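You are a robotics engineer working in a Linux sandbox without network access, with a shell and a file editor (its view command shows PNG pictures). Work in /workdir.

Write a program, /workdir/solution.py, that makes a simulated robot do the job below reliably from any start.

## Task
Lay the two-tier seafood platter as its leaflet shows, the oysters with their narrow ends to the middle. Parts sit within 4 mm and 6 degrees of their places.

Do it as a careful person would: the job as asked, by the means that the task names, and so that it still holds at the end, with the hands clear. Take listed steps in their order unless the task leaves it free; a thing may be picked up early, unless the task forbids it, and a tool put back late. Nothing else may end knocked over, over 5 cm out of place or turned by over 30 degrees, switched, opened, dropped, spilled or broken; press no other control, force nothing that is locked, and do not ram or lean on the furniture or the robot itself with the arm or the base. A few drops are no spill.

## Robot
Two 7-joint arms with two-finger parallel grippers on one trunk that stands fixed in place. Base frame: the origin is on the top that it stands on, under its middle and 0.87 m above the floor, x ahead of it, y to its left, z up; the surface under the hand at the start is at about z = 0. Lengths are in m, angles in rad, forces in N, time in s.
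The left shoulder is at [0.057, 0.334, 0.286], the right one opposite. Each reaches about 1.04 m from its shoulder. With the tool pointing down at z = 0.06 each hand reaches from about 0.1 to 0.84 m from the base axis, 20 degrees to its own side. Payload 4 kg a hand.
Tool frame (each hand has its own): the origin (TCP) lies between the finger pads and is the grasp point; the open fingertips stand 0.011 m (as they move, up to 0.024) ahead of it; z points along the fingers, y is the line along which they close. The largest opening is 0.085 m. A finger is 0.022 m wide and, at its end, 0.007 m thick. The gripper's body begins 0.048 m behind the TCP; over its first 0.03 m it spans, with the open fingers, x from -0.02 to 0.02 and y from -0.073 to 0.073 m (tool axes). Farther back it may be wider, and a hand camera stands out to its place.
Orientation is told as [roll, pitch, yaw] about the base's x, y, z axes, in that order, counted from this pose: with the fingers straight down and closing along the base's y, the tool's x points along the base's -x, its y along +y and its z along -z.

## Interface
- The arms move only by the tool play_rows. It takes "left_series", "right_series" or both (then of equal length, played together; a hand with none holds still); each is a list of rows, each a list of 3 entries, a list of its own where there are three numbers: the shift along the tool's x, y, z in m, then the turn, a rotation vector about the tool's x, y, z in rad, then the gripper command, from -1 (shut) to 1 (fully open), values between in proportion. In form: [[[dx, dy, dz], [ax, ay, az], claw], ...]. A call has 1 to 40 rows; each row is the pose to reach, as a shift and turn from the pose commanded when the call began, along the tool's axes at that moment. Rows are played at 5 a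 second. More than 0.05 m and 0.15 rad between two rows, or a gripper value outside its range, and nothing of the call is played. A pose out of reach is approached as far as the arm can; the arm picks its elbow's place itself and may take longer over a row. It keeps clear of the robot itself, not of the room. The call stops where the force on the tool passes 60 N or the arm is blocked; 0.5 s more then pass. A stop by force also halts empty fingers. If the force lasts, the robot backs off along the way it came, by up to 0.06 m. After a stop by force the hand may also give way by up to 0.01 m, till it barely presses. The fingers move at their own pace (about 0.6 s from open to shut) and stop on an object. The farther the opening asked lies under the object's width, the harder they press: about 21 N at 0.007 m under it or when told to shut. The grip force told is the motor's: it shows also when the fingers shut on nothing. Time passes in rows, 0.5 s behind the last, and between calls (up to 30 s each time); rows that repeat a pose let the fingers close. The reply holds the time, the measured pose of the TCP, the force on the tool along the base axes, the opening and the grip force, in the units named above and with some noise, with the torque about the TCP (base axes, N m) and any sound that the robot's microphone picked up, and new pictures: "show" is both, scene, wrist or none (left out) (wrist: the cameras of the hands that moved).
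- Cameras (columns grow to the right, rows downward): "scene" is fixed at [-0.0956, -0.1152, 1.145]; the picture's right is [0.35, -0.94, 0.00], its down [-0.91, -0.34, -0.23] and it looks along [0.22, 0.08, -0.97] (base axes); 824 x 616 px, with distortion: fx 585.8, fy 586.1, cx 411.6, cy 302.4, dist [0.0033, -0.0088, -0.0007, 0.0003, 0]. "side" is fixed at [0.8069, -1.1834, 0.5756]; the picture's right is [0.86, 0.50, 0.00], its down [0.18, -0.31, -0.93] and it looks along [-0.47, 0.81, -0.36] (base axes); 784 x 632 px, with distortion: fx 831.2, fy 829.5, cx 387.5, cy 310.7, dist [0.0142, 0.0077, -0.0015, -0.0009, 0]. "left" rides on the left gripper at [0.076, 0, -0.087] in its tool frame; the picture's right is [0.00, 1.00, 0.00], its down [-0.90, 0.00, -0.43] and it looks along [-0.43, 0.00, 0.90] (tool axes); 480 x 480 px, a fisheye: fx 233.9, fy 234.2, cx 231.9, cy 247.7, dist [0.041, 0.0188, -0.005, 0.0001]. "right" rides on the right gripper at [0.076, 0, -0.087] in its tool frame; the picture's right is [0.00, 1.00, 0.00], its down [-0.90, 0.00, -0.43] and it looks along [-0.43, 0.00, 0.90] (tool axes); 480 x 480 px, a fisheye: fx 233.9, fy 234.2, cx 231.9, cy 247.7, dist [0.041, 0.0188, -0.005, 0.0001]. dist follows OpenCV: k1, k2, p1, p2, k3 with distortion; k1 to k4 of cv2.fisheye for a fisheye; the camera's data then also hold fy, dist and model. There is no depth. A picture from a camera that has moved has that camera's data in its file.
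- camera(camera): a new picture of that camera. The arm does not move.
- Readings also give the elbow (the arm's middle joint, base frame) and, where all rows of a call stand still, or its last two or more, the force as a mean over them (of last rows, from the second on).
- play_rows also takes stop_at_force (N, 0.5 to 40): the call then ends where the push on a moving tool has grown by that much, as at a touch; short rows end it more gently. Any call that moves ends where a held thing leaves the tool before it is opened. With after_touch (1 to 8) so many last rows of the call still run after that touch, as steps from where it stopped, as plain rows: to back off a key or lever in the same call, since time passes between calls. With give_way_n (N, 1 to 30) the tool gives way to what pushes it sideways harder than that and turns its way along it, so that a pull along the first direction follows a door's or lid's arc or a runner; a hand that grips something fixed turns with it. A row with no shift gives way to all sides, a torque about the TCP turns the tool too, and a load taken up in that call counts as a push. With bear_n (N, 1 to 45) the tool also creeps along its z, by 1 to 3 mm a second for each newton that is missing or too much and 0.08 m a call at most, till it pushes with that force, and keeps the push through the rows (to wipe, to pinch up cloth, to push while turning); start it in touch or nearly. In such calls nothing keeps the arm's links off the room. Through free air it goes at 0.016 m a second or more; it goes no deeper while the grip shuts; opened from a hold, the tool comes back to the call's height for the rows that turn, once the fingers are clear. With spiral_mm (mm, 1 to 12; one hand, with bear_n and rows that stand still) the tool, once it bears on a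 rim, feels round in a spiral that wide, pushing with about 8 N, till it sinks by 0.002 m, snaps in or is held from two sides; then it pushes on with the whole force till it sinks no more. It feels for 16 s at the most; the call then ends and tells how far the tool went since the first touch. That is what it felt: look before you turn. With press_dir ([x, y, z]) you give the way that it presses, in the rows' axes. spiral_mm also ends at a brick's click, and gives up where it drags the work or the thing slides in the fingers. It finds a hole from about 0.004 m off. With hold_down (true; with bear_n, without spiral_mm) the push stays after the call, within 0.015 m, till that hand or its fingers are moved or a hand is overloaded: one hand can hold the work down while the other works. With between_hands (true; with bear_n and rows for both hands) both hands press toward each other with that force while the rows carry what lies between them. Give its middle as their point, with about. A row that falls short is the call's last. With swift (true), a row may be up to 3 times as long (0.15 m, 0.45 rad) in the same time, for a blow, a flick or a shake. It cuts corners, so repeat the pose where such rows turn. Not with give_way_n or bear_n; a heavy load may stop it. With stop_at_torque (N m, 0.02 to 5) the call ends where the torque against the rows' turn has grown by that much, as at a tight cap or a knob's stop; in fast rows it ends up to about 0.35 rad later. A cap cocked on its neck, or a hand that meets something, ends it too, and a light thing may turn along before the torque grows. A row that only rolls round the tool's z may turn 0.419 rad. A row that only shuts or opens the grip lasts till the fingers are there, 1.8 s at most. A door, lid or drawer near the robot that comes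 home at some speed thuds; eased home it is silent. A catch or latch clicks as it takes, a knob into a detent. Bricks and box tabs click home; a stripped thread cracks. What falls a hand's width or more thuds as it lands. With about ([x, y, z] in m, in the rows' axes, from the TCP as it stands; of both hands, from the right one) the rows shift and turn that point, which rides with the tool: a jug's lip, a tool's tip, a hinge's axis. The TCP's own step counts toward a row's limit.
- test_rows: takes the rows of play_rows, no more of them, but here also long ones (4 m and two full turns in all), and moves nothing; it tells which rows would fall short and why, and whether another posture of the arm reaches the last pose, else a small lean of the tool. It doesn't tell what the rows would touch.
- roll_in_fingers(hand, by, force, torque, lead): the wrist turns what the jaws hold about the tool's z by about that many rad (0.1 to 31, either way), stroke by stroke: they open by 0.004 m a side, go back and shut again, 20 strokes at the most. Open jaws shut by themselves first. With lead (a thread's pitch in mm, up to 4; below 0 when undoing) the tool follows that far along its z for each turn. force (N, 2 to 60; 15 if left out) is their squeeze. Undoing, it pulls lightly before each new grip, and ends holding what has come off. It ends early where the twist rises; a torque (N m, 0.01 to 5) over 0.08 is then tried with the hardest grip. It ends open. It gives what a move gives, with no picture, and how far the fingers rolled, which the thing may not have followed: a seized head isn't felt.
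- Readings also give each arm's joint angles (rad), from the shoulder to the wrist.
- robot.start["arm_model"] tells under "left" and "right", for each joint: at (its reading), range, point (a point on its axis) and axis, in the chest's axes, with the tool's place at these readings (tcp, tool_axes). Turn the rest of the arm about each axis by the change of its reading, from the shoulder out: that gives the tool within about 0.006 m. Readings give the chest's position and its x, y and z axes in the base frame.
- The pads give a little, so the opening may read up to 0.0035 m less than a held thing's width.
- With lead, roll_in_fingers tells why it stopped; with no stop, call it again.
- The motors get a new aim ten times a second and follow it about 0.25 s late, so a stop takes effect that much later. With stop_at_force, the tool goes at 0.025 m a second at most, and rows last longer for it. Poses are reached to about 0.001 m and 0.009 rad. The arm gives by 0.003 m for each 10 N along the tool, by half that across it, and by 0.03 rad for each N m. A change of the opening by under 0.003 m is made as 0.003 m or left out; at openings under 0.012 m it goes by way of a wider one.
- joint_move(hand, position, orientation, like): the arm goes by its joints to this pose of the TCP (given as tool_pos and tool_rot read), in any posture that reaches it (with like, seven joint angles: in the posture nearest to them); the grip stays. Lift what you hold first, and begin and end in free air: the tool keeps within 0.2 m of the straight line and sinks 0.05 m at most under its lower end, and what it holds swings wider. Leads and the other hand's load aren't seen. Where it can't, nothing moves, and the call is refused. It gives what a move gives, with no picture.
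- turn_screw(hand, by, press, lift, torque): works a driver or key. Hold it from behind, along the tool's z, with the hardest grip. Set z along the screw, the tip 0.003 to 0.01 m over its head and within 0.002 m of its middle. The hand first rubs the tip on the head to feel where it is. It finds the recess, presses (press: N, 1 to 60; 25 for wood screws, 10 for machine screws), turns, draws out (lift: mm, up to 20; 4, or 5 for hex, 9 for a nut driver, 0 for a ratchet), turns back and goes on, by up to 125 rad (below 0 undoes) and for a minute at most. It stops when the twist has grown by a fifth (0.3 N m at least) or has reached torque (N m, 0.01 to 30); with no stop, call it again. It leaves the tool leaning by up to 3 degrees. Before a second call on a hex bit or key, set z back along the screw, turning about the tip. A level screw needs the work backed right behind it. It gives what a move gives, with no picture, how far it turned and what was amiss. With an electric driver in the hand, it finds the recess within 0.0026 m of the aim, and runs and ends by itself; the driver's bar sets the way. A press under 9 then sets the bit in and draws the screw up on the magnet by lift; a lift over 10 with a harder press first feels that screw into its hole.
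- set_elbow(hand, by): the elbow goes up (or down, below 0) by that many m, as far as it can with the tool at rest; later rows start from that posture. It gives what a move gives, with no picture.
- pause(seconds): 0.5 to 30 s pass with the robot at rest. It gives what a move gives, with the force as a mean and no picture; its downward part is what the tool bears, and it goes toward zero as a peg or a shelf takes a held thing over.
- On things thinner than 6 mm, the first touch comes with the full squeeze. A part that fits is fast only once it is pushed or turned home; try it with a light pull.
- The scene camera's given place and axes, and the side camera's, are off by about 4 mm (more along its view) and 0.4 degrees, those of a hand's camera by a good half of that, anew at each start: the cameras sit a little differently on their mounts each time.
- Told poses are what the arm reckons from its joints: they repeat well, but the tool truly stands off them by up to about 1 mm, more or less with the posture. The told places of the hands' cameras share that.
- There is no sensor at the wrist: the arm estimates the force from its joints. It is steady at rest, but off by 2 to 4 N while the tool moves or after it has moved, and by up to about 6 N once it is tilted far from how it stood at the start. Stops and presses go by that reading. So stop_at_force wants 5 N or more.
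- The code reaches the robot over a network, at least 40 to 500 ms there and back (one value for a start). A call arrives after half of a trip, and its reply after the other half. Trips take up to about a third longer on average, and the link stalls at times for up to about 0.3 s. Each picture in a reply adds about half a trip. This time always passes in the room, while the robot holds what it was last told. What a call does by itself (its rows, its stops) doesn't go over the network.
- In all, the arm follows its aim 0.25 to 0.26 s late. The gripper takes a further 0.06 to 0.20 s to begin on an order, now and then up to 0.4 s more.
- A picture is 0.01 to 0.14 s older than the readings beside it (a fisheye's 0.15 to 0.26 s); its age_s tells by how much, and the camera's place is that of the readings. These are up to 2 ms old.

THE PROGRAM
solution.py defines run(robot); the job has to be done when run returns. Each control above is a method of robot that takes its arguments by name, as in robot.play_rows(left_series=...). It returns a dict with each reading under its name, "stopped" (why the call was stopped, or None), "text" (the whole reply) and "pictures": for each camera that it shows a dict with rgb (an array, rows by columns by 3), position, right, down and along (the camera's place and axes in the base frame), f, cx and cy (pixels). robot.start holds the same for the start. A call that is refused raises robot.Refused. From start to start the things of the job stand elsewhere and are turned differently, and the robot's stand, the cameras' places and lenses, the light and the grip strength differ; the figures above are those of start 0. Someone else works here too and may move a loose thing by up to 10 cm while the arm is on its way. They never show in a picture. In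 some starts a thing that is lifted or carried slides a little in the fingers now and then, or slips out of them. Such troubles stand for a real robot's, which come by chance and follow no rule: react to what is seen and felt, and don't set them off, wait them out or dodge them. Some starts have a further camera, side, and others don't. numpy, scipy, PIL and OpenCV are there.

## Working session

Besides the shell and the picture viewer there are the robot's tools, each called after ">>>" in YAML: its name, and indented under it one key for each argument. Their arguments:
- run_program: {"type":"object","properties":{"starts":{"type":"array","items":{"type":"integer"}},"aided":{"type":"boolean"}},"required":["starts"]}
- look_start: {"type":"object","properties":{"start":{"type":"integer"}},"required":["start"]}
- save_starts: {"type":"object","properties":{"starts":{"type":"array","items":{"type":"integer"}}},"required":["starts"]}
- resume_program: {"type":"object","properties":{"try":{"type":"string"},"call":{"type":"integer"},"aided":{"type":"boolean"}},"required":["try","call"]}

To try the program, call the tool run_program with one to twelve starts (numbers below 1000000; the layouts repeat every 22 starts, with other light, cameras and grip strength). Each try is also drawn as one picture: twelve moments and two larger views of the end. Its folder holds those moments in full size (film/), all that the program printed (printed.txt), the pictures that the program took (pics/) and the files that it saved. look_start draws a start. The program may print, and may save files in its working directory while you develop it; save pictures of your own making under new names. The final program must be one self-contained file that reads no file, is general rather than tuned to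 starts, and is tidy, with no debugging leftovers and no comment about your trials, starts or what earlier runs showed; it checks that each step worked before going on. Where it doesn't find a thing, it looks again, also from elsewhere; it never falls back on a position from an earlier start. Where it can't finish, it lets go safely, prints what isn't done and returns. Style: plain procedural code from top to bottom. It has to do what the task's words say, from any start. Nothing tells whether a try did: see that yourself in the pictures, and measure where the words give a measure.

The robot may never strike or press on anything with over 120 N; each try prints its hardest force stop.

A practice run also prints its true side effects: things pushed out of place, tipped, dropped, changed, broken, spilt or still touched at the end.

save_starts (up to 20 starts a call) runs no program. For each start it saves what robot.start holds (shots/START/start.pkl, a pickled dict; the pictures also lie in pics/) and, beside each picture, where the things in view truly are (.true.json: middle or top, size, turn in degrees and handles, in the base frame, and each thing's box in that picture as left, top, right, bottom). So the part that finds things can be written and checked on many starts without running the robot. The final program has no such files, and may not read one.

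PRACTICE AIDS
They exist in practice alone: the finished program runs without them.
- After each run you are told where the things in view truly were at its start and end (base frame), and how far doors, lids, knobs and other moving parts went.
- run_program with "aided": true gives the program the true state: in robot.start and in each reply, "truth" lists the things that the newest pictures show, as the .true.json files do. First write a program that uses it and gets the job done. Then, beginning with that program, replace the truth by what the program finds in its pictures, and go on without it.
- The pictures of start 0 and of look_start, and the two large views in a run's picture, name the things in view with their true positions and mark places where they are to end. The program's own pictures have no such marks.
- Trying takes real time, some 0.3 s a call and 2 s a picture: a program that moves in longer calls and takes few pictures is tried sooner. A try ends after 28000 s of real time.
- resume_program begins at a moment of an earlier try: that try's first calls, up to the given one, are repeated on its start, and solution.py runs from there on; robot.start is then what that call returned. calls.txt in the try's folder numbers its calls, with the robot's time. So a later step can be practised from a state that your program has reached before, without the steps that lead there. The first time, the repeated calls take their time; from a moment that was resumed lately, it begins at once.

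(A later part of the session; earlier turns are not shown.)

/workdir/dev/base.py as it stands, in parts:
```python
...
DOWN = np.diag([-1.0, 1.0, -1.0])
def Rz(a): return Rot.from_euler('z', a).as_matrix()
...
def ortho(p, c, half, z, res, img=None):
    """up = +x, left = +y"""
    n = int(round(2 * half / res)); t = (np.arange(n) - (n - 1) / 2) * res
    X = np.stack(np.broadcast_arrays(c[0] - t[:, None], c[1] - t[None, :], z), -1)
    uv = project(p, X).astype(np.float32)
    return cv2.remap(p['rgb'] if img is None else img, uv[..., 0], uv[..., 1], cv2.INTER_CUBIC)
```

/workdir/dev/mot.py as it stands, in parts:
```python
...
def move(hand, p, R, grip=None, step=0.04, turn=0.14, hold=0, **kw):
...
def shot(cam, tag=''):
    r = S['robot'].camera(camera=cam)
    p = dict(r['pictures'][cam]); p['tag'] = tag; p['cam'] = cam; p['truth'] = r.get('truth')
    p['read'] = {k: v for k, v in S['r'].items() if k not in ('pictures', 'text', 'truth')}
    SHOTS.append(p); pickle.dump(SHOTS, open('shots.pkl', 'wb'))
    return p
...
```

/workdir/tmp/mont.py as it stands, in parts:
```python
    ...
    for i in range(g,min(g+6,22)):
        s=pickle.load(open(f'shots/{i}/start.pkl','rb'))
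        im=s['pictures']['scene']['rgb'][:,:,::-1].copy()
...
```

View /workdir/tmp/a.png

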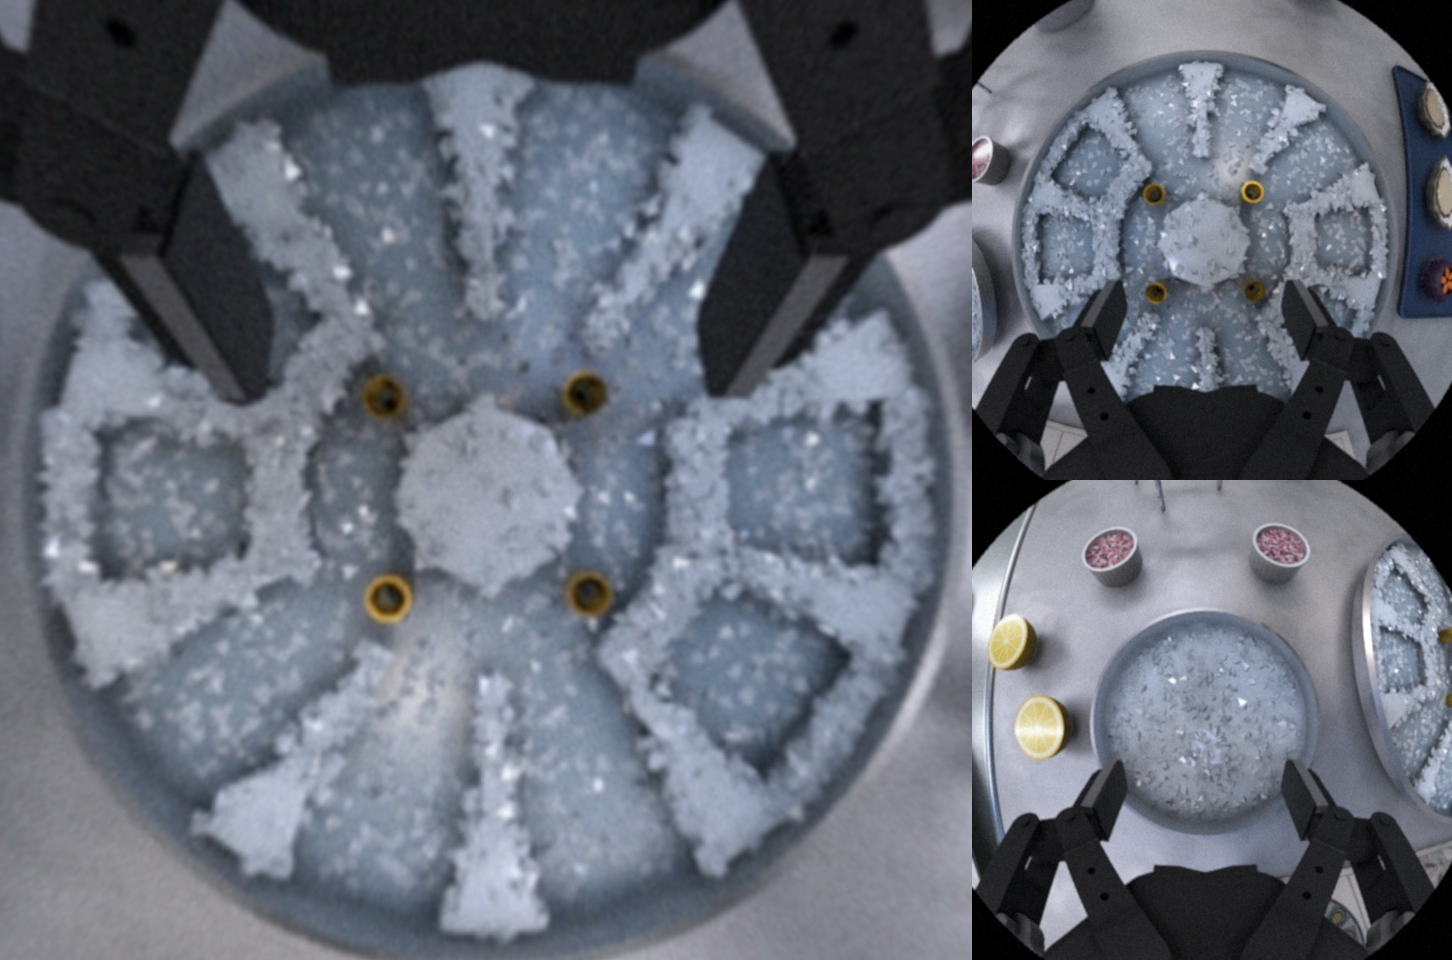

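```bash
cd /workdir; cat > tmp/st.py <<'E'
import sys; sys.path.insert(0,'/workdir/dev')
from base import *
S=pickle.load(open('runs/004_start9/shots.pkl','rb'))
V=S[11:18]
g=np.median([cv2.cvtColor(p['rgb'],cv2.COLOR_RGB2GRAY) for p in S[:19]],0)
mask=cv2.erode((g>55).astype(np.uint8),np.ones((9,9))).astype(np.float32)
zs=np.arange(0.0,0.045,0.001); cost=[]
for z in zs:
    I=[];M=[]
    for p in V:
        a=ortho(p,[0.377,-0.143],0.175,z,0.0007,cv2.cvtColor(p['rgb'],cv2.COLOR_RGB2GRAY).astype(np.float32))
        m=ortho(p,[0.377,-0.143],0.175,z,0.0007,mask)>0.9
        a=cv2.GaussianBlur(a,(0,0),1)-cv2.GaussianBlur(a,(0,0),5)
        I.append(np.clip(a,-15,15));M.append(m)
    I=np.array(I);M=np.array(M); n=M.sum(0)+1e-6; mu=(I*M).sum(0)/n
    v=(((I-mu)**2)*M).sum(0)/n; e=((I**2)*M).sum(0)/n
    cost.append(cv2.GaussianBlur(v,(0,0),3)/(cv2.GaussianBlur(e,(0,0),3)+1e-3))
Z=zs[np.argmin(cost,0)]
np.save('tmp/Z.npy',Z)
print(np.histogram(Z[100:400,100:400],np.arange(-0.0005,0.045,0.001))[0])
im=cv2.applyColorMap((Z/0.045*255).astype(np.uint8),cv2.COLORMAP_JET)
side=S[20]['rgb'][250:600,240:700,::-1]
cv2.imwrite('tmp/a.png',np.hstack([cv2.resize(im,(875,875)),cv2.resize(side,None,fx=2.5,fy=2.5,interpolation=cv2.INTER_CUBIC)]))
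E
python3 tmp/st.py
```

```text
[  392   265   311   354   348   259   115    86    46    27    26    92
   202   371  2393  9321  9876  5761  2769  1610  1684  2664  4692  7380
 11795 10586  6819  2674   836   467   531   408   414   729   488   384
   313   402   237   306   320   261   251   238   497]
```

View /workdir/tmp/a.png

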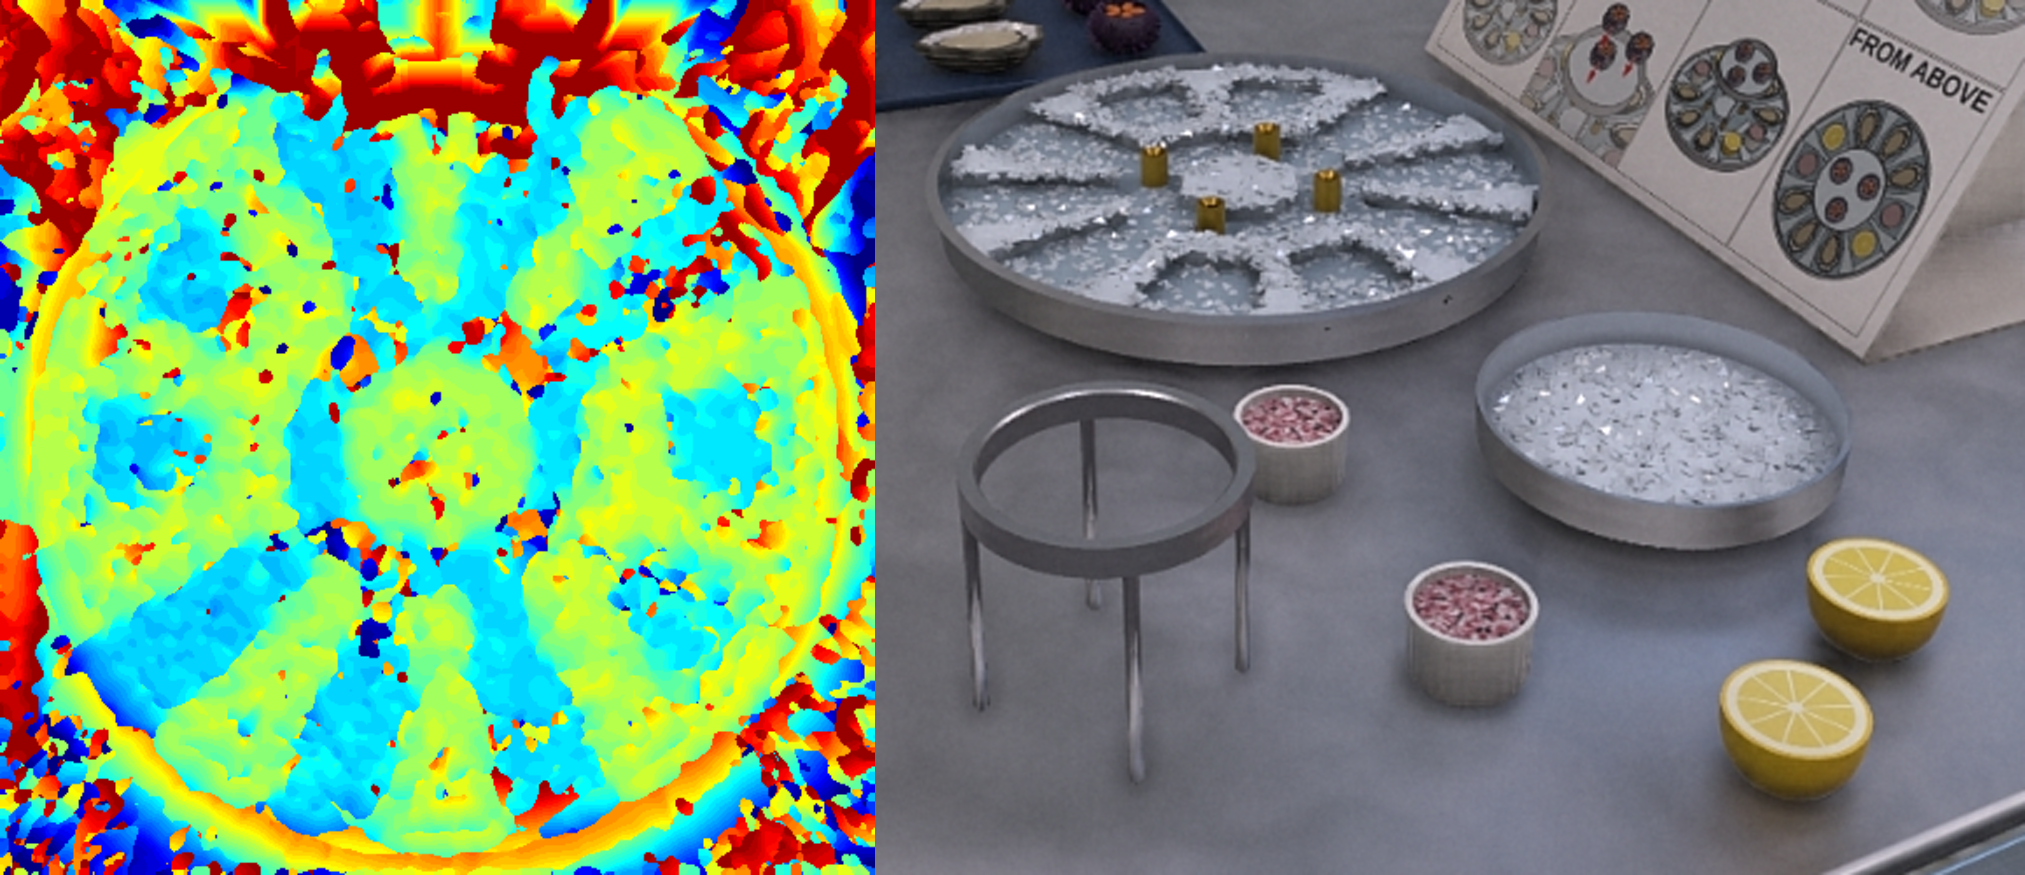

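```bash
cd /workdir; cat > tmp/o.py <<'E'
import sys; sys.path.insert(0,'/workdir/dev')
from base import *
ims=[]
for i in range(22):
    s=pickle.load(open(f'shots/{i}/start.pkl','rb'))
    im=ortho(s['pictures']['scene'],[0.3,-0.1],1.0,0.0,0.004)[100:370,:,::-1].copy()
    cv2.putText(im,str(i),(5,260),0,0.7,(0,255,255),2)
    for y in (0.6,-0.7): cv2.line(im,(int((0.9-y)/0.004),0),(int((0.9-y)/0.004),270),(0,0,255),1)
    ims.append(im)
ims+= [ims[0]*0]*2
cv2.imwrite('tmp/a.png',np.vstack([np.hstack(ims[k:k+4]) for k in range(0,24,4)]))
E
python3 tmp/o.py
```

```text
(no output)
```

View /workdir/tmp/a.png

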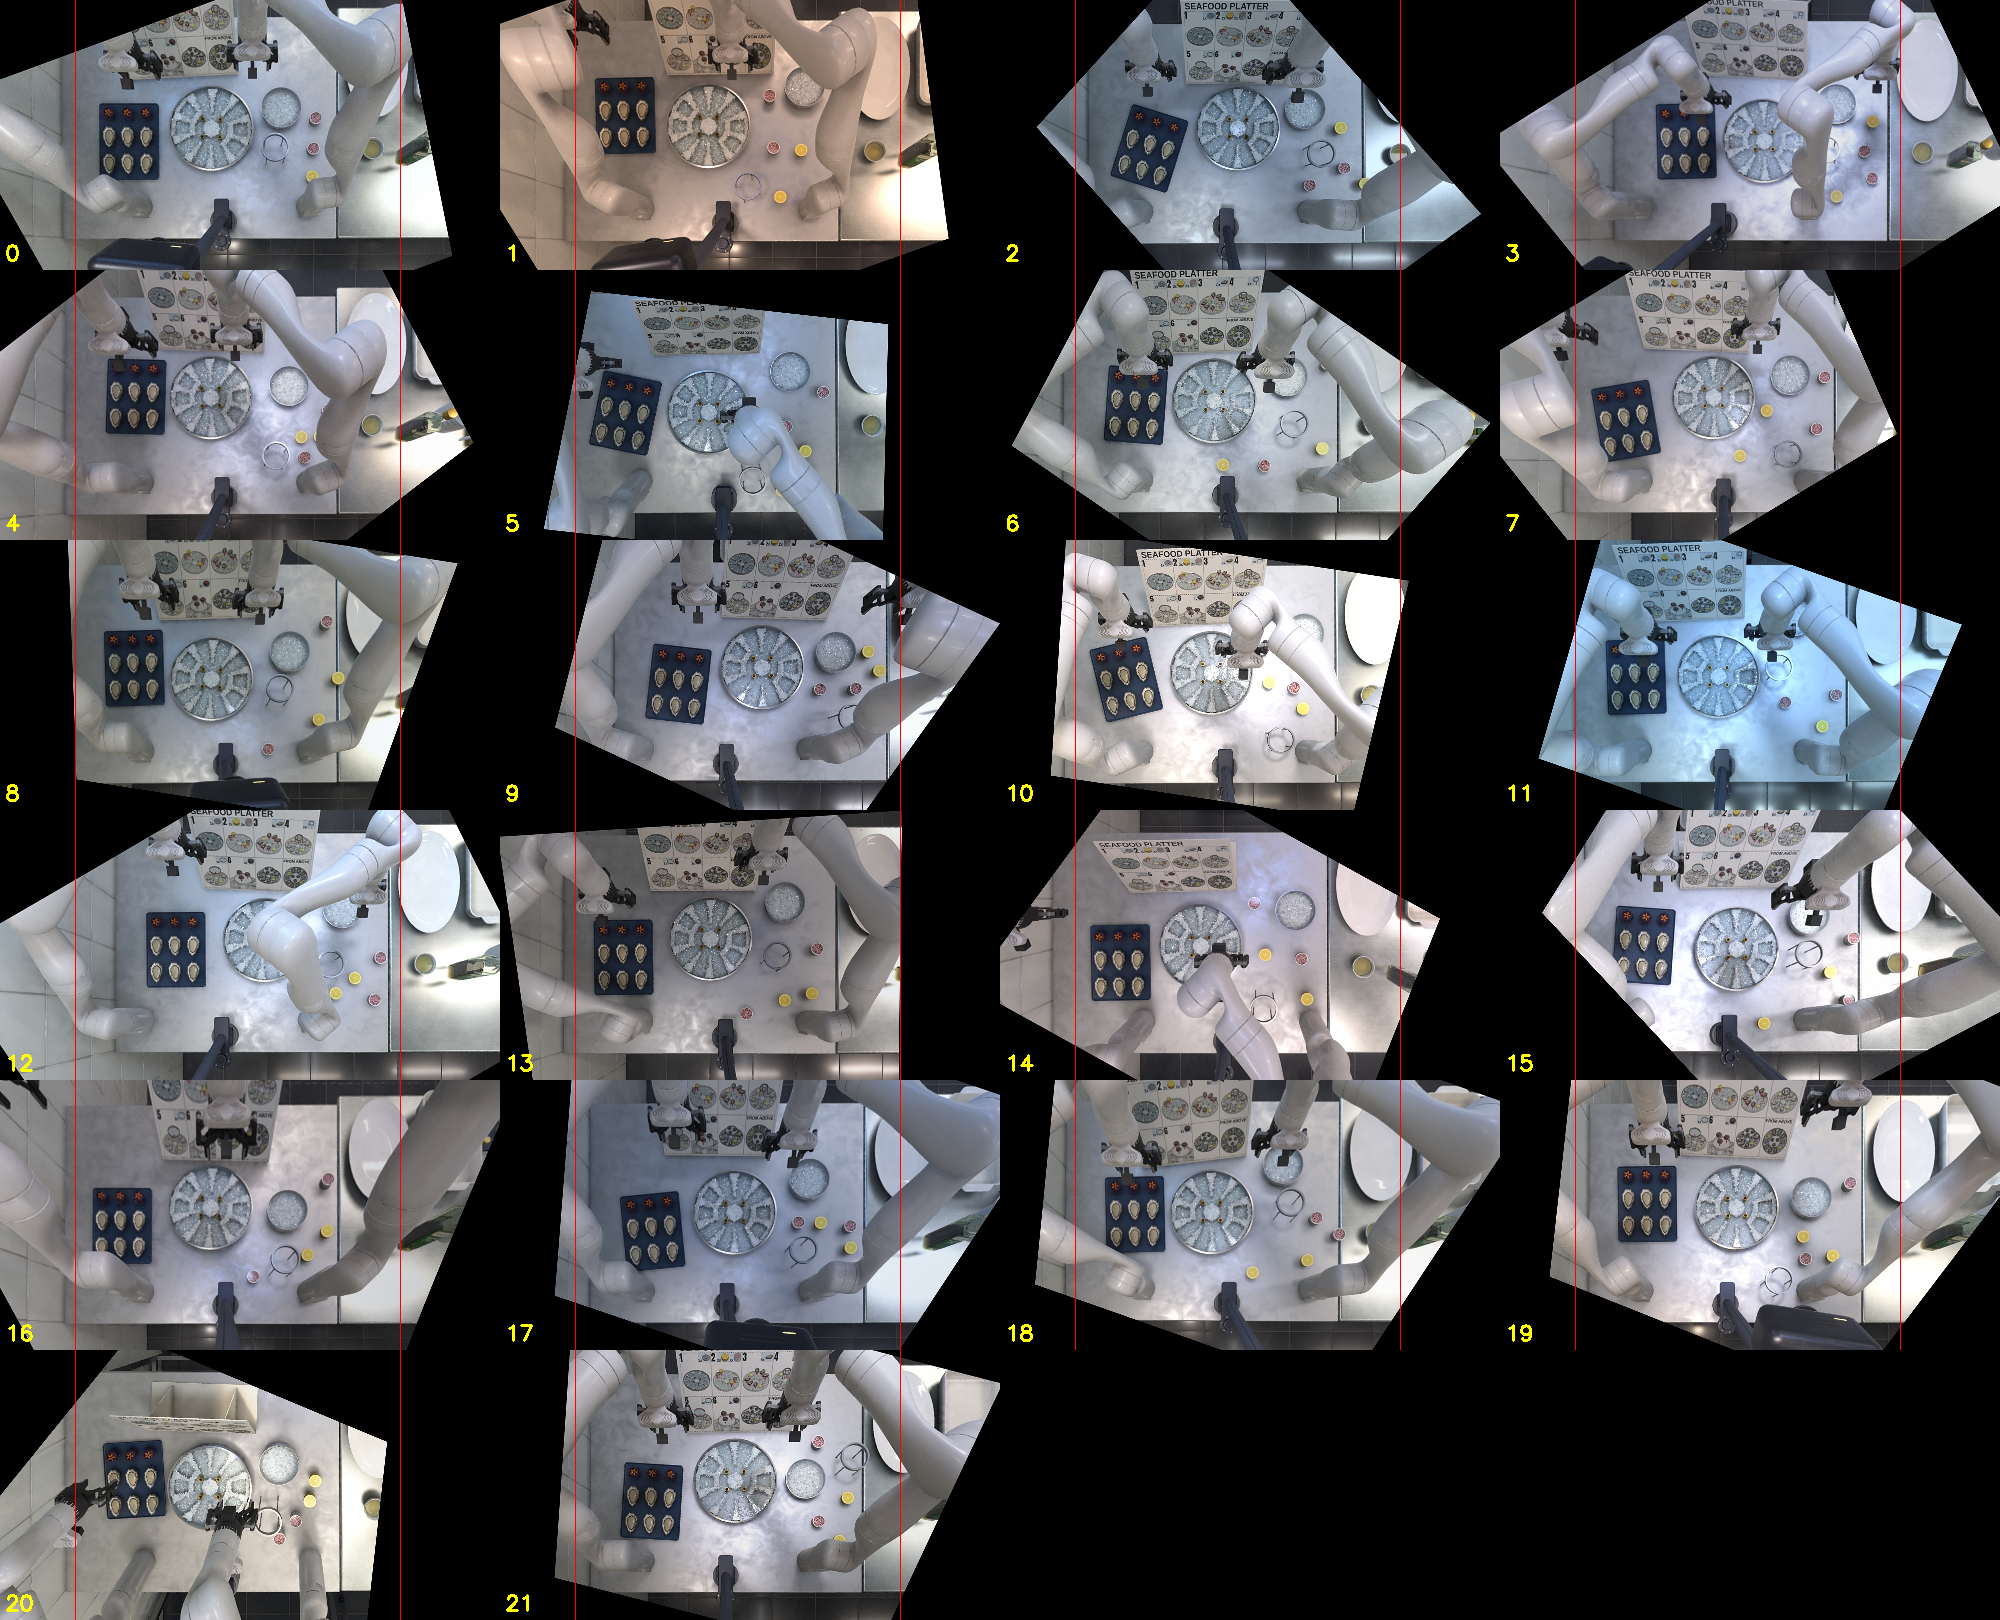

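```bash
cd /workdir; cat > dev/kin.py <<'E'
def rodrigues(k, a):
    K = np.array([[0, -k[2], k[1]], [k[2], 0, -k[0]], [-k[1], k[0], 0]])
    return np.eye(3) + np.sin(a) * K + (1 - np.cos(a)) * K @ K
def arm_of(start, hand):
    m = start['arm_model'][hand]; C = np.array(start['chest axes']).T; c = np.array(start['chest position'])
    ax = np.array(m['axis']) @ C.T
    return dict(at=np.array(m['at']), range=np.array(m['range']), point=np.array(m['point']) @ C.T + c, axis=ax / np.linalg.norm(ax, axis=1, keepdims=True), tcp=C @ m['tcp'] + c, R=Rot.from_matrix(C @ np.array(m['tool_axes']).T).as_matrix())
def fk(arm, q):
    R, t = np.eye(3), np.zeros(3); P = []; A = []
    for p, a, d in zip(arm['point'], arm['axis'], q - arm['at']):
        P.append(R @ p + t); A.append(R @ a)
        Q = rodrigues(a, d); t = t + R @ (p - Q @ p); R = R @ Q
    return R @ arm['tcp'] + t, R @ arm['R'], np.array(P), np.array(A)
def ik(arm, q, p, R, n=6):
    for _ in range(n):
        p0, R0, P, A = fk(arm, q)
        e = np.r_[p - p0, 0.3 * Rot.from_matrix(R @ R0.T).as_rotvec()]
        J = np.vstack([np.cross(A, p0 - P).T, 0.3 * A.T])
        q = q + J.T @ np.linalg.solve(J @ J.T + 1e-5 * np.eye(6), e)
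    return q
E
cat > tmp/k.py <<'E'
import sys; sys.path.insert(0,'/workdir/dev')
from base import *
exec(open('dev/kin.py').read())
np.set_printoptions(precision=3,suppress=True,linewidth=200)
s=pickle.load(open('shots/9/start.pkl','rb'))
S=pickle.load(open('runs/004_start9/shots.pkl','rb'))
for h in ('left','right'):
    arm=arm_of(s,h); p,R,P,A=fk(arm,np.zeros(7)); print(h,p,'\n',R,'\n',np.c_[P,A])
prev=s
def pose(r,hand): return np.array(r[hand + '_tool_pos']), Rot.from_euler('xyz', r[hand + '_tool_rot']).as_matrix() @ DOWN
for sh in S[:20]:
    r=sh['read']; q=np.array(prev['right_joint angles']); p0,R0=pose(prev,'right'); p1,R1=pose(r,'right')
    w=Rot.from_matrix(R0.T@R1).as_rotvec()
    for t in np.linspace(0,1,12): q=ik(arm,q,p0+(p1-p0)*t,R0@Rot.from_rotvec(w*t).as_matrix())
    qq=np.array(r['right_joint angles'])
    print(qq,q-qq,(fk(arm,qq)[0]-p1)*1000,r['right_elbow']); prev=r
E
python3 tmp/k.py; head -3 runs/004_start9/printed.txt
```

```text
left [0.06  0.329 1.33 ] 
 [[-1.  0.  0.]
 [-0. -1.  0.]
 [ 0.  0.  1.]] 
 [[ 0.06   0.33   0.158  0.     0.    -1.   ]
 [ 0.06   0.335  0.286 -0.     1.     0.   ]
 [ 0.06   0.342  0.496  0.    -0.     1.   ]
 [ 0.06   0.336  0.707 -0.     1.    -0.   ]
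 [ 0.06   0.329  0.915  0.     0.     1.   ]
 [ 0.06   0.329  1.021 -0.     1.    -0.   ]
 [ 0.06   0.329  1.188  0.     0.     1.   ]]
right [ 0.06  -0.329  1.33 ] 
 [[-1.  0.  0.]
 [-0. -1.  0.]
 [ 0.  0.  1.]] 
 [[ 0.06  -0.33   0.158  0.     0.     1.   ]
 [ 0.06  -0.335  0.286 -0.     1.     0.   ]
 [ 0.06  -0.342  0.496  0.     0.    -1.   ]
 [ 0.06  -0.335  0.707 -0.     1.    -0.   ]
 [ 0.06  -0.329  0.915  0.     0.    -1.   ]
 [ 0.06  -0.329  1.021 -0.     1.    -0.   ]
 [ 0.06  -0.329  1.188 -0.    -0.    -1.   ]]
[ 0.492  0.33   0.679  2.368 -1.963  0.279 -1.152] [-0.713 -0.028 -0.885 -0.023  1.633 -0.393 -1.606] [ 0.174 -0.648  0.048] [0.1869, -0.2699, 0.683]
[ 0.408  0.625  0.632  2.147 -2.032  0.405 -1.187] [ 0.002  0.001  0.003  0.001 -0.001  0.003  0.002] [ 0.034  0.01  -0.025] [0.2922, -0.237, 0.6249]
[ 0.574  0.887  0.897  2.377 -2.719  1.114 -0.745] [-0.017 -0.013 -0.026  0.002 -0.01  -0.008  0.025] [0.916 0.949 0.169] [0.3411, -0.158, 0.548]
[ 0.902  0.883  0.915  2.323 -2.927  0.862 -0.812] [-0.019 -0.017 -0.031  0.    -0.02  -0.004  0.037] [ 0.221 -0.561 -0.244] [0.27, -0.0771, 0.549]
[ 1.265  1.033  1.117  2.192 -2.887  0.606 -1.168] [-0.095 -0.117 -0.187 -0.001 -0.24  -0.021  0.336] [0.581 0.538 0.522] [0.178, 0.0152, 0.496]
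[ 1.456  1.136  1.183  1.983 -2.707  0.316 -1.536] [-0.036 -0.063 -0.089 -0.002 -0.26  -0.028  0.308] [ 0.     0.043 -0.183] [0.1131, 0.0499, 0.4579]
[ 1.262  0.812  1.016  1.758 -2.454  0.042 -1.457] [-0.001 -0.001 -0.     0.001 -0.006 -0.     0.006] [-0.015  0.846 -0.189] [0.1619, -0.0382, 0.5719]
[ 1.192  0.794  1.164  1.951 -2.431  0.333 -1.388] [-0.002 -0.002 -0.003  0.002 -0.007  0.     0.009] [0.501 0.344 0.616] [0.1811, -0.0511, 0.5769]
[ 1.016  0.761  1.218  2.07  -2.388  0.583 -1.274] [ 0.002  0.005  0.006  0.001  0.004  0.006 -0.006] [0.158 0.329 0.362] [0.2232, -0.0849, 0.5861]
[ 0.74   0.723  1.199  2.1   -2.269  0.798 -1.185] [ 0.004  0.008  0.013  0.001  0.004  0.012 -0.01 ] [ 0.244  0.189 -0.022] [0.2748, -0.1458, 0.5981]
[ 1.007  0.885  1.272  1.478 -0.719  1.826 -2.829] [-0.067 -0.104 -0.209 -0.002  0.105 -0.099 -0.121] [-0.371  0.469 -0.442] [0.244, -0.0569, 0.5479]
[ 0.995  1.004  1.218  1.583 -0.819  1.681 -2.766] [-0.003 -0.005 -0.007  0.     0.003 -0.006 -0.005] [-0.643  0.442 -0.08 ] [0.2628, -0.0351, 0.5069]
[ 0.988  1.075  1.171  1.62  -0.878  1.592 -2.745] [ 0.003  0.005  0.008  0.001 -0.004  0.005  0.004] [0.604 0.32  0.271] [0.2732, -0.0238, 0.48]
[ 0.768  1.204  1.122  1.201 -0.93   1.747 -2.862] [-0.001 -0.005 -0.009  0.002  0.008 -0.006 -0.004] [ 0.332  0.297 -0.165] [0.35, -0.062, 0.4309]
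[ 0.97   1.182  1.112  1.248 -0.984  1.726 -3.035] [ 0.002  0.     0.002  0.001 -0.003  0.002  0.002] [ 0.66  -1.112 -0.438] [0.2881, -0.0121, 0.4402]
[ 1.189  1.047  1.173  1.784 -0.937  1.527 -2.805] [-0.002  0.    -0.002  0.     0.    -0.001  0.   ] [-0.075  0.357  0.328] [0.2061, 0.007, 0.4909]
[ 1.028  1.018  1.206  1.932 -0.855  1.442 -2.538] [-0.002 -0.002 -0.003  0.     0.001 -0.003 -0.002] [-0.455  0.337  0.191] [0.255, -0.0262, 0.5019]
[ 0.738  1.122  1.147  1.524 -0.822  1.587 -2.59 ] [ 0.003  0.009  0.015  0.    -0.011  0.009  0.01 ] [-0.205  0.52   0.311] [0.349, -0.0801, 0.4632]
[ 0.393  1.14   1.182  1.499 -0.742  1.517 -2.267] [-0.005 -0.006 -0.013  0.002  0.01  -0.009 -0.006] [0.818 1.049 0.588] [0.4189, -0.1918, 0.456]
[ 0.162  0.557  1.422  1.466 -0.553  1.576 -1.913] [ 0.002  0.007  0.013  0.    -0.008  0.006  0.01 ] [0.415 0.217 0.054] [0.2872, -0.3039, 0.6399]
left move [0.35 0.45 0.33] err [  29.2 -103.3   -6. ] [-0.003  0.     0.   ] stopped in row 8 (left hand): the arm was blocked; the commanded pose is now the measured one F [0.4, -0.9, -2.5] op 0.0851 0.0 q [-1.1, 0.131, -1.159, 1.747, 0.127, 1.342, 3.058] t 3.1
right move [ 0.5082 -0.343   0.1591] err [ 0.  -0.   0.1] [ 0.001  0.003 -0.002] None F [2.3, -0.1, -0.9] op 0.0851 0.1 q [0.492, 0.33, 0.679, 2.368, -1.963, 0.279, -1.152] t 6.1
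right move [ 0.5989 -0.3451  0.1063] err [0.1 0.2 0.2] [-0.002 -0.003  0.002] None F [2.1, -0.3, -0.1] op 0.0851 0.0 q [0.408, 0.625, 0.632, 2.147, -2.032, 0.405, -1.187] t 7.9
```

```bash
cd /workdir; cat > dev/ex2.py <<'E'
def truth(name, near):
    T = S['robot'].pause(seconds=0.5)['truth']
    t = min((t for t in T if t['name'] == name), key=lambda t: np.hypot(*(np.array(t['centre'][:2]) - near[:2])))
    print('   TRUE', t); return t
def pp(hand, name, p, yaw, q, yaw2, lift, rel, opening=1.0, squeeze=-1):
    p = np.array(p); q = np.array(q); up = np.array([0, 0, 1.])
    R = Rz(np.radians(yaw)) @ DOWN; R2 = Rz(np.radians(yaw2)) @ DOWN
    print('=====', name)
    move(hand, [p[0], p[1], lift], R, opening); move(hand, p + up * 0.05, R); shot(hand, name + ' hover')
    move(hand, p, R, step=0.015); shot(hand, name + ' around'); truth(name, p)
    move(hand, p, R, squeeze, hold=5); truth(name, p)
    move(hand, [p[0], p[1], lift], R, step=0.02); shot(hand, name + ' lifted'); shot('side', name + ' lifted'); truth(name, p)
    move(hand, [q[0], q[1], lift], R2, step=0.03); truth(name, q)
    move(hand, q + up * 0.025, R2, step=0.02); shot(hand, name + ' above'); truth(name, q)
    r = move(hand, q - up * 0.004, R2, step=0.003, stop_at_force=6); print(r['text']); truth(name, q)
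    move(hand, pose(hand)[0], R2, rel, hold=4); truth(name, q)
    move(hand, q + up * 0.05, R2, step=0.015); shot(hand, name + ' placed'); truth(name, q)
    move(hand, [q[0], q[1], lift], R2)
def run(robot):
    S['robot'] = robot; S['r'] = robot.start
    C = np.array([0.354, 0.017])
    def at(a, r, z): a = np.radians(a); return [C[0] + r * np.cos(a), C[1] + r * np.sin(a), z]
    r = robot.test_rows(right_series=[[[0.28, -0.25, 0.0], [0, 0, 0], 1], [[0.28, -0.25, 0.25], [0, 0, 0], 1]]); print({k: v for k, v in r.items() if k not in ('truth', 'pictures')})
    r = robot.test_rows(right_series=[[[0.0, 0, 0.05], [0, 0, 0], 1]]); print(r['text'])
    pp('right', 'lemon half', [0.465, -0.455, 0.033], 0, at(-126, 0.11, 0.049), 54, 0.16, 0.45)
    pp('right', 'sauce pot', [0.281, -0.447, 0.033], 54, at(-90, 0.11, 0.049), 90, 0.16, 0.45)
    move('right', [0.4, -0.3, 0.25], Rz(1.57) @ DOWN)
    pp('left', 'oyster', [0.372, 0.275, 0.034], -3, at(-18, 0.113, 0.046), -18, 0.1, 0.35)
    pp('left', 'oyster', [0.370, 0.3475, 0.031], 7, at(-54, 0.113, 0.043), -54, 0.1, 0.35)
    move('left', [0.45, 0.33, 0.25], DOWN)
    pp('right', 'ring stand', [0.378 - 0.048, -0.211, 0.105], 90, at(180, 0.048, 0.121), 90, 0.2, -0.3, 0.0)
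    pp('right', 'ice dish', [0.59 - 0.077, -0.286, 0.044], 90, at(180, 0.077, 0.154), 90, 0.2, -0.5, -0.3)
    move('right', [0.4, -0.3, 0.25], Rz(1.57) @ DOWN)
    pp('left', 'sea urchin', [0.462, 0.278, 0.033], 2, at(180, 0.042, 0.155), 0, 0.2, 0.4)
    move('left', [0.45, 0.33, 0.25], DOWN)
    shot('scene'); shot('side')
    r = robot.joint_move(hand='right', position=[0.3, -0.3, 0.25], orientation=[0, 0.4, 3.0]); print(r['text'])
E
cat dev/base.py dev/mot.py dev/ex2.py > solution.py
```

```text
(no output)
```

>>> run_program:
  starts: [11]
  aided: true

```text
start 11: the program ran to its end; ended at 244 s after 184 calls; force stops 0; side effects: none; picture: runs/005_start11/film.png
truly, at the start (base frame, m): ice platter middle [0.354, 0.017, 0.017], turned -90.0 degrees; ring stand middle [0.378, -0.211, 0.05], turned -90.0 degrees; ice dish middle [0.59, -0.286, 0.017], turned 19.0 degrees; sauce pot middle [0.251, -0.247, 0.016], turned -171.0 degrees; oyster middle [0.261, 0.416, 0.014], turned 2.0 degrees; oyster middle [0.263, 0.344, 0.014], turned 7.0 degrees; oyster middle [0.265, 0.272, 0.014], turned -3.0 degrees; lemon half middle [0.157, -0.393, 0.014], turned -71.0 degrees; sauce pot middle [0.281, -0.447, 0.016], turned -136.0 degrees; oyster middle [0.365, 0.419, 0.014], turned 2.0 degrees; oyster middle [0.367, 0.347, 0.014], turned 7.0 degrees; oyster middle [0.369, 0.275, 0.014], turned -3.0 degrees; lemon half middle [0.465, -0.455, 0.014], turned -178.0 degrees; sea urchin middle [0.457, 0.422, 0.018], turned -88.0 degrees; sea urchin middle [0.459, 0.35, 0.018], turned -88.0 degrees; sea urchin middle [0.462, 0.278, 0.018], turned -88.0 degrees
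truly, at the end (base frame, m): ice platter middle [0.354, 0.017, 0.017], turned -90.0 degrees; ring stand middle [0.354, 0.017, 0.066], turned -90.0 degrees; ice dish middle [0.59, -0.286, 0.017], turned 19.0 degrees; sauce pot middle [0.251, -0.247, 0.016], turned -171.0 degrees; oyster middle [0.261, 0.416, 0.014], turned 2.0 degrees; oyster middle [0.263, 0.344, 0.014], turned 7.0 degrees; oyster middle [0.265, 0.272, 0.014], turned -3.0 degrees; lemon half middle [0.157, -0.393, 0.014], turned -71.0 degrees; sauce pot middle [0.354, -0.094, 0.032], turned -100.0 degrees; oyster middle [0.364, 0.426, 0.014], turned 2.0 degrees; oyster middle [0.419, -0.072, 0.026], turned -54.0 degrees; oyster middle [0.458, -0.017, 0.026], turned -18.0 degrees; lemon half middle [0.29, -0.072, 0.03], turned -124.0 degrees; sea urchin middle [0.457, 0.422, 0.018], turned -88.0 degrees; sea urchin middle [0.459, 0.35, 0.018], turned -88.0 degrees; sea urchin middle [0.373, 0.024, 0.039], turned -80.0 degrees
ue: [0.02, -0.05, 0.0]
left_opening: 0.0441
left_gripper_force: 20.8
left_joint angles: [0.478, 0.48, -0.578, 1.88, 0.339, 0.88, 1.92]
left_elbow: [0.233, 0.2471, 0.6611]
right_tool_pos: [0.3837, -0.2593, 0.2428]
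right_tool_rot: [-0.002, -0.001, 1.569]
right_wrist_force: [0.0, -1.4, -0.7]
right_torque: [0.16, 0.09, -0.04]
right_opening: 0.0208
right_gripper_force: 0.0
right_joint angles: [-0.494, 1.302, -2.225, 1.918, 1.042, 2.047, 3.061]
right_elbow: [0.4089, -0.5351, 0.4029]
left joints allow a turn about the tool's z of: [1.92, -6.283]
chest position: [-0.0001, 0.0, 0.2858]
chest axes: [[1.0, 0.0, 0.0], [0.0, 1.0, 0.0], [0.0, 0.0, 1.0]]
   TRUE {'name': 'sea urchin', 'centre': [0.313, 0.018, 0.138], 'size': [0.048, 0.048, 0.027], 'yaw': -90.0, 'tilt': 1, 'foot_top_z': [0.124, 0.152]}
left move [0.3116 0.0171 0.1522] err [ 1.1 -0.3 -0.2] [ 0.001  0.002 -0.004] None F [0.6, 0.5, 0.7] op 0.0596 0.1 q [0.471, 0.483, -0.581, 1.876, 0.333, 0.88, 1.925] t 227.3
   TRUE {'name': 'sea urchin', 'centre': [0.373, 0.024, 0.039], 'size': [0.048, 0.048, 0.027], 'yaw': -80.0, 'tilt': 180, 'foot_top_z': [0.025, 0.052]}
left move [0.312 0.017 0.205] err [-0.4  0.6  0.6] [ 0.003  0.002 -0.002] None F [0.5, 0.8, -0.9] op 0.0596 0.0 q [0.426, 0.401, -0.628, 1.794, 0.267, 1.03, 1.983] t 230.0
   TRUE {'name': 'sea urchin', 'centre': [0.373, 0.024, 0.039], 'size': [0.048, 0.048, 0.027], 'yaw': -80.0, 'tilt': 180, 'foot_top_z': [0.025, 0.052]}
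left move [0.312 0.017 0.2  ] err [ 0.  -0.1 -1. ] [-0.005 -0.     0.005] None F [-0.1, 0.9, 0.1] op 0.0596 0.1 q [0.44, 0.415, -0.623, 1.798, 0.283, 1.023, 1.976] t 232.5
left move [0.45 0.33 0.25] err [-0.6  0.6 -1.2] [ 0.003 -0.003  0.   ] None F [-0.4, 1.2, -0.7] op 0.0596 0.0 q [-0.377, 0.29, -0.475, 1.752, 0.141, 1.131, 3.0] t 235.1
t: 243.7
left_tool_pos: [0.4493, 0.3302, 0.2489]
left_tool_rot: [-0.003, -0.003, 0.0]
left_wrist_force: [-0.1, 1.6, -0.6]
left_torque: [-0.29, -0.23, 0.0]
left_opening: 0.0596
left_gripper_force: 0.1
left_joint angles: [-0.377, 0.288, -0.475, 1.752, 0.14, 1.131, 3.0]
left_elbow: [0.1673, 0.379, 0.69]
right_tool_pos: [0.2995, -0.2998, 0.2497]
right_tool_rot: [-0.002, 0.4, 3.0]
right_wrist_force: [-0.5, -0.6, -1.8]
right_torque: [0.06, -0.09, 0.07]
right_opening: 0.0208
right_gripper_force: 0.1
right_joint angles: [-1.117, -0.66, -0.654, 2.396, -0.639, 0.984, 0.635]
right_elbow: [-0.061, -0.098, 0.616]
chest position: [-0.0001, 0.0, 0.2858]
chest axes: [[1.0, 0.0, 0.0], [0.0, 1.0, 0.0], [0.0, 0.0, 1.0]]
```

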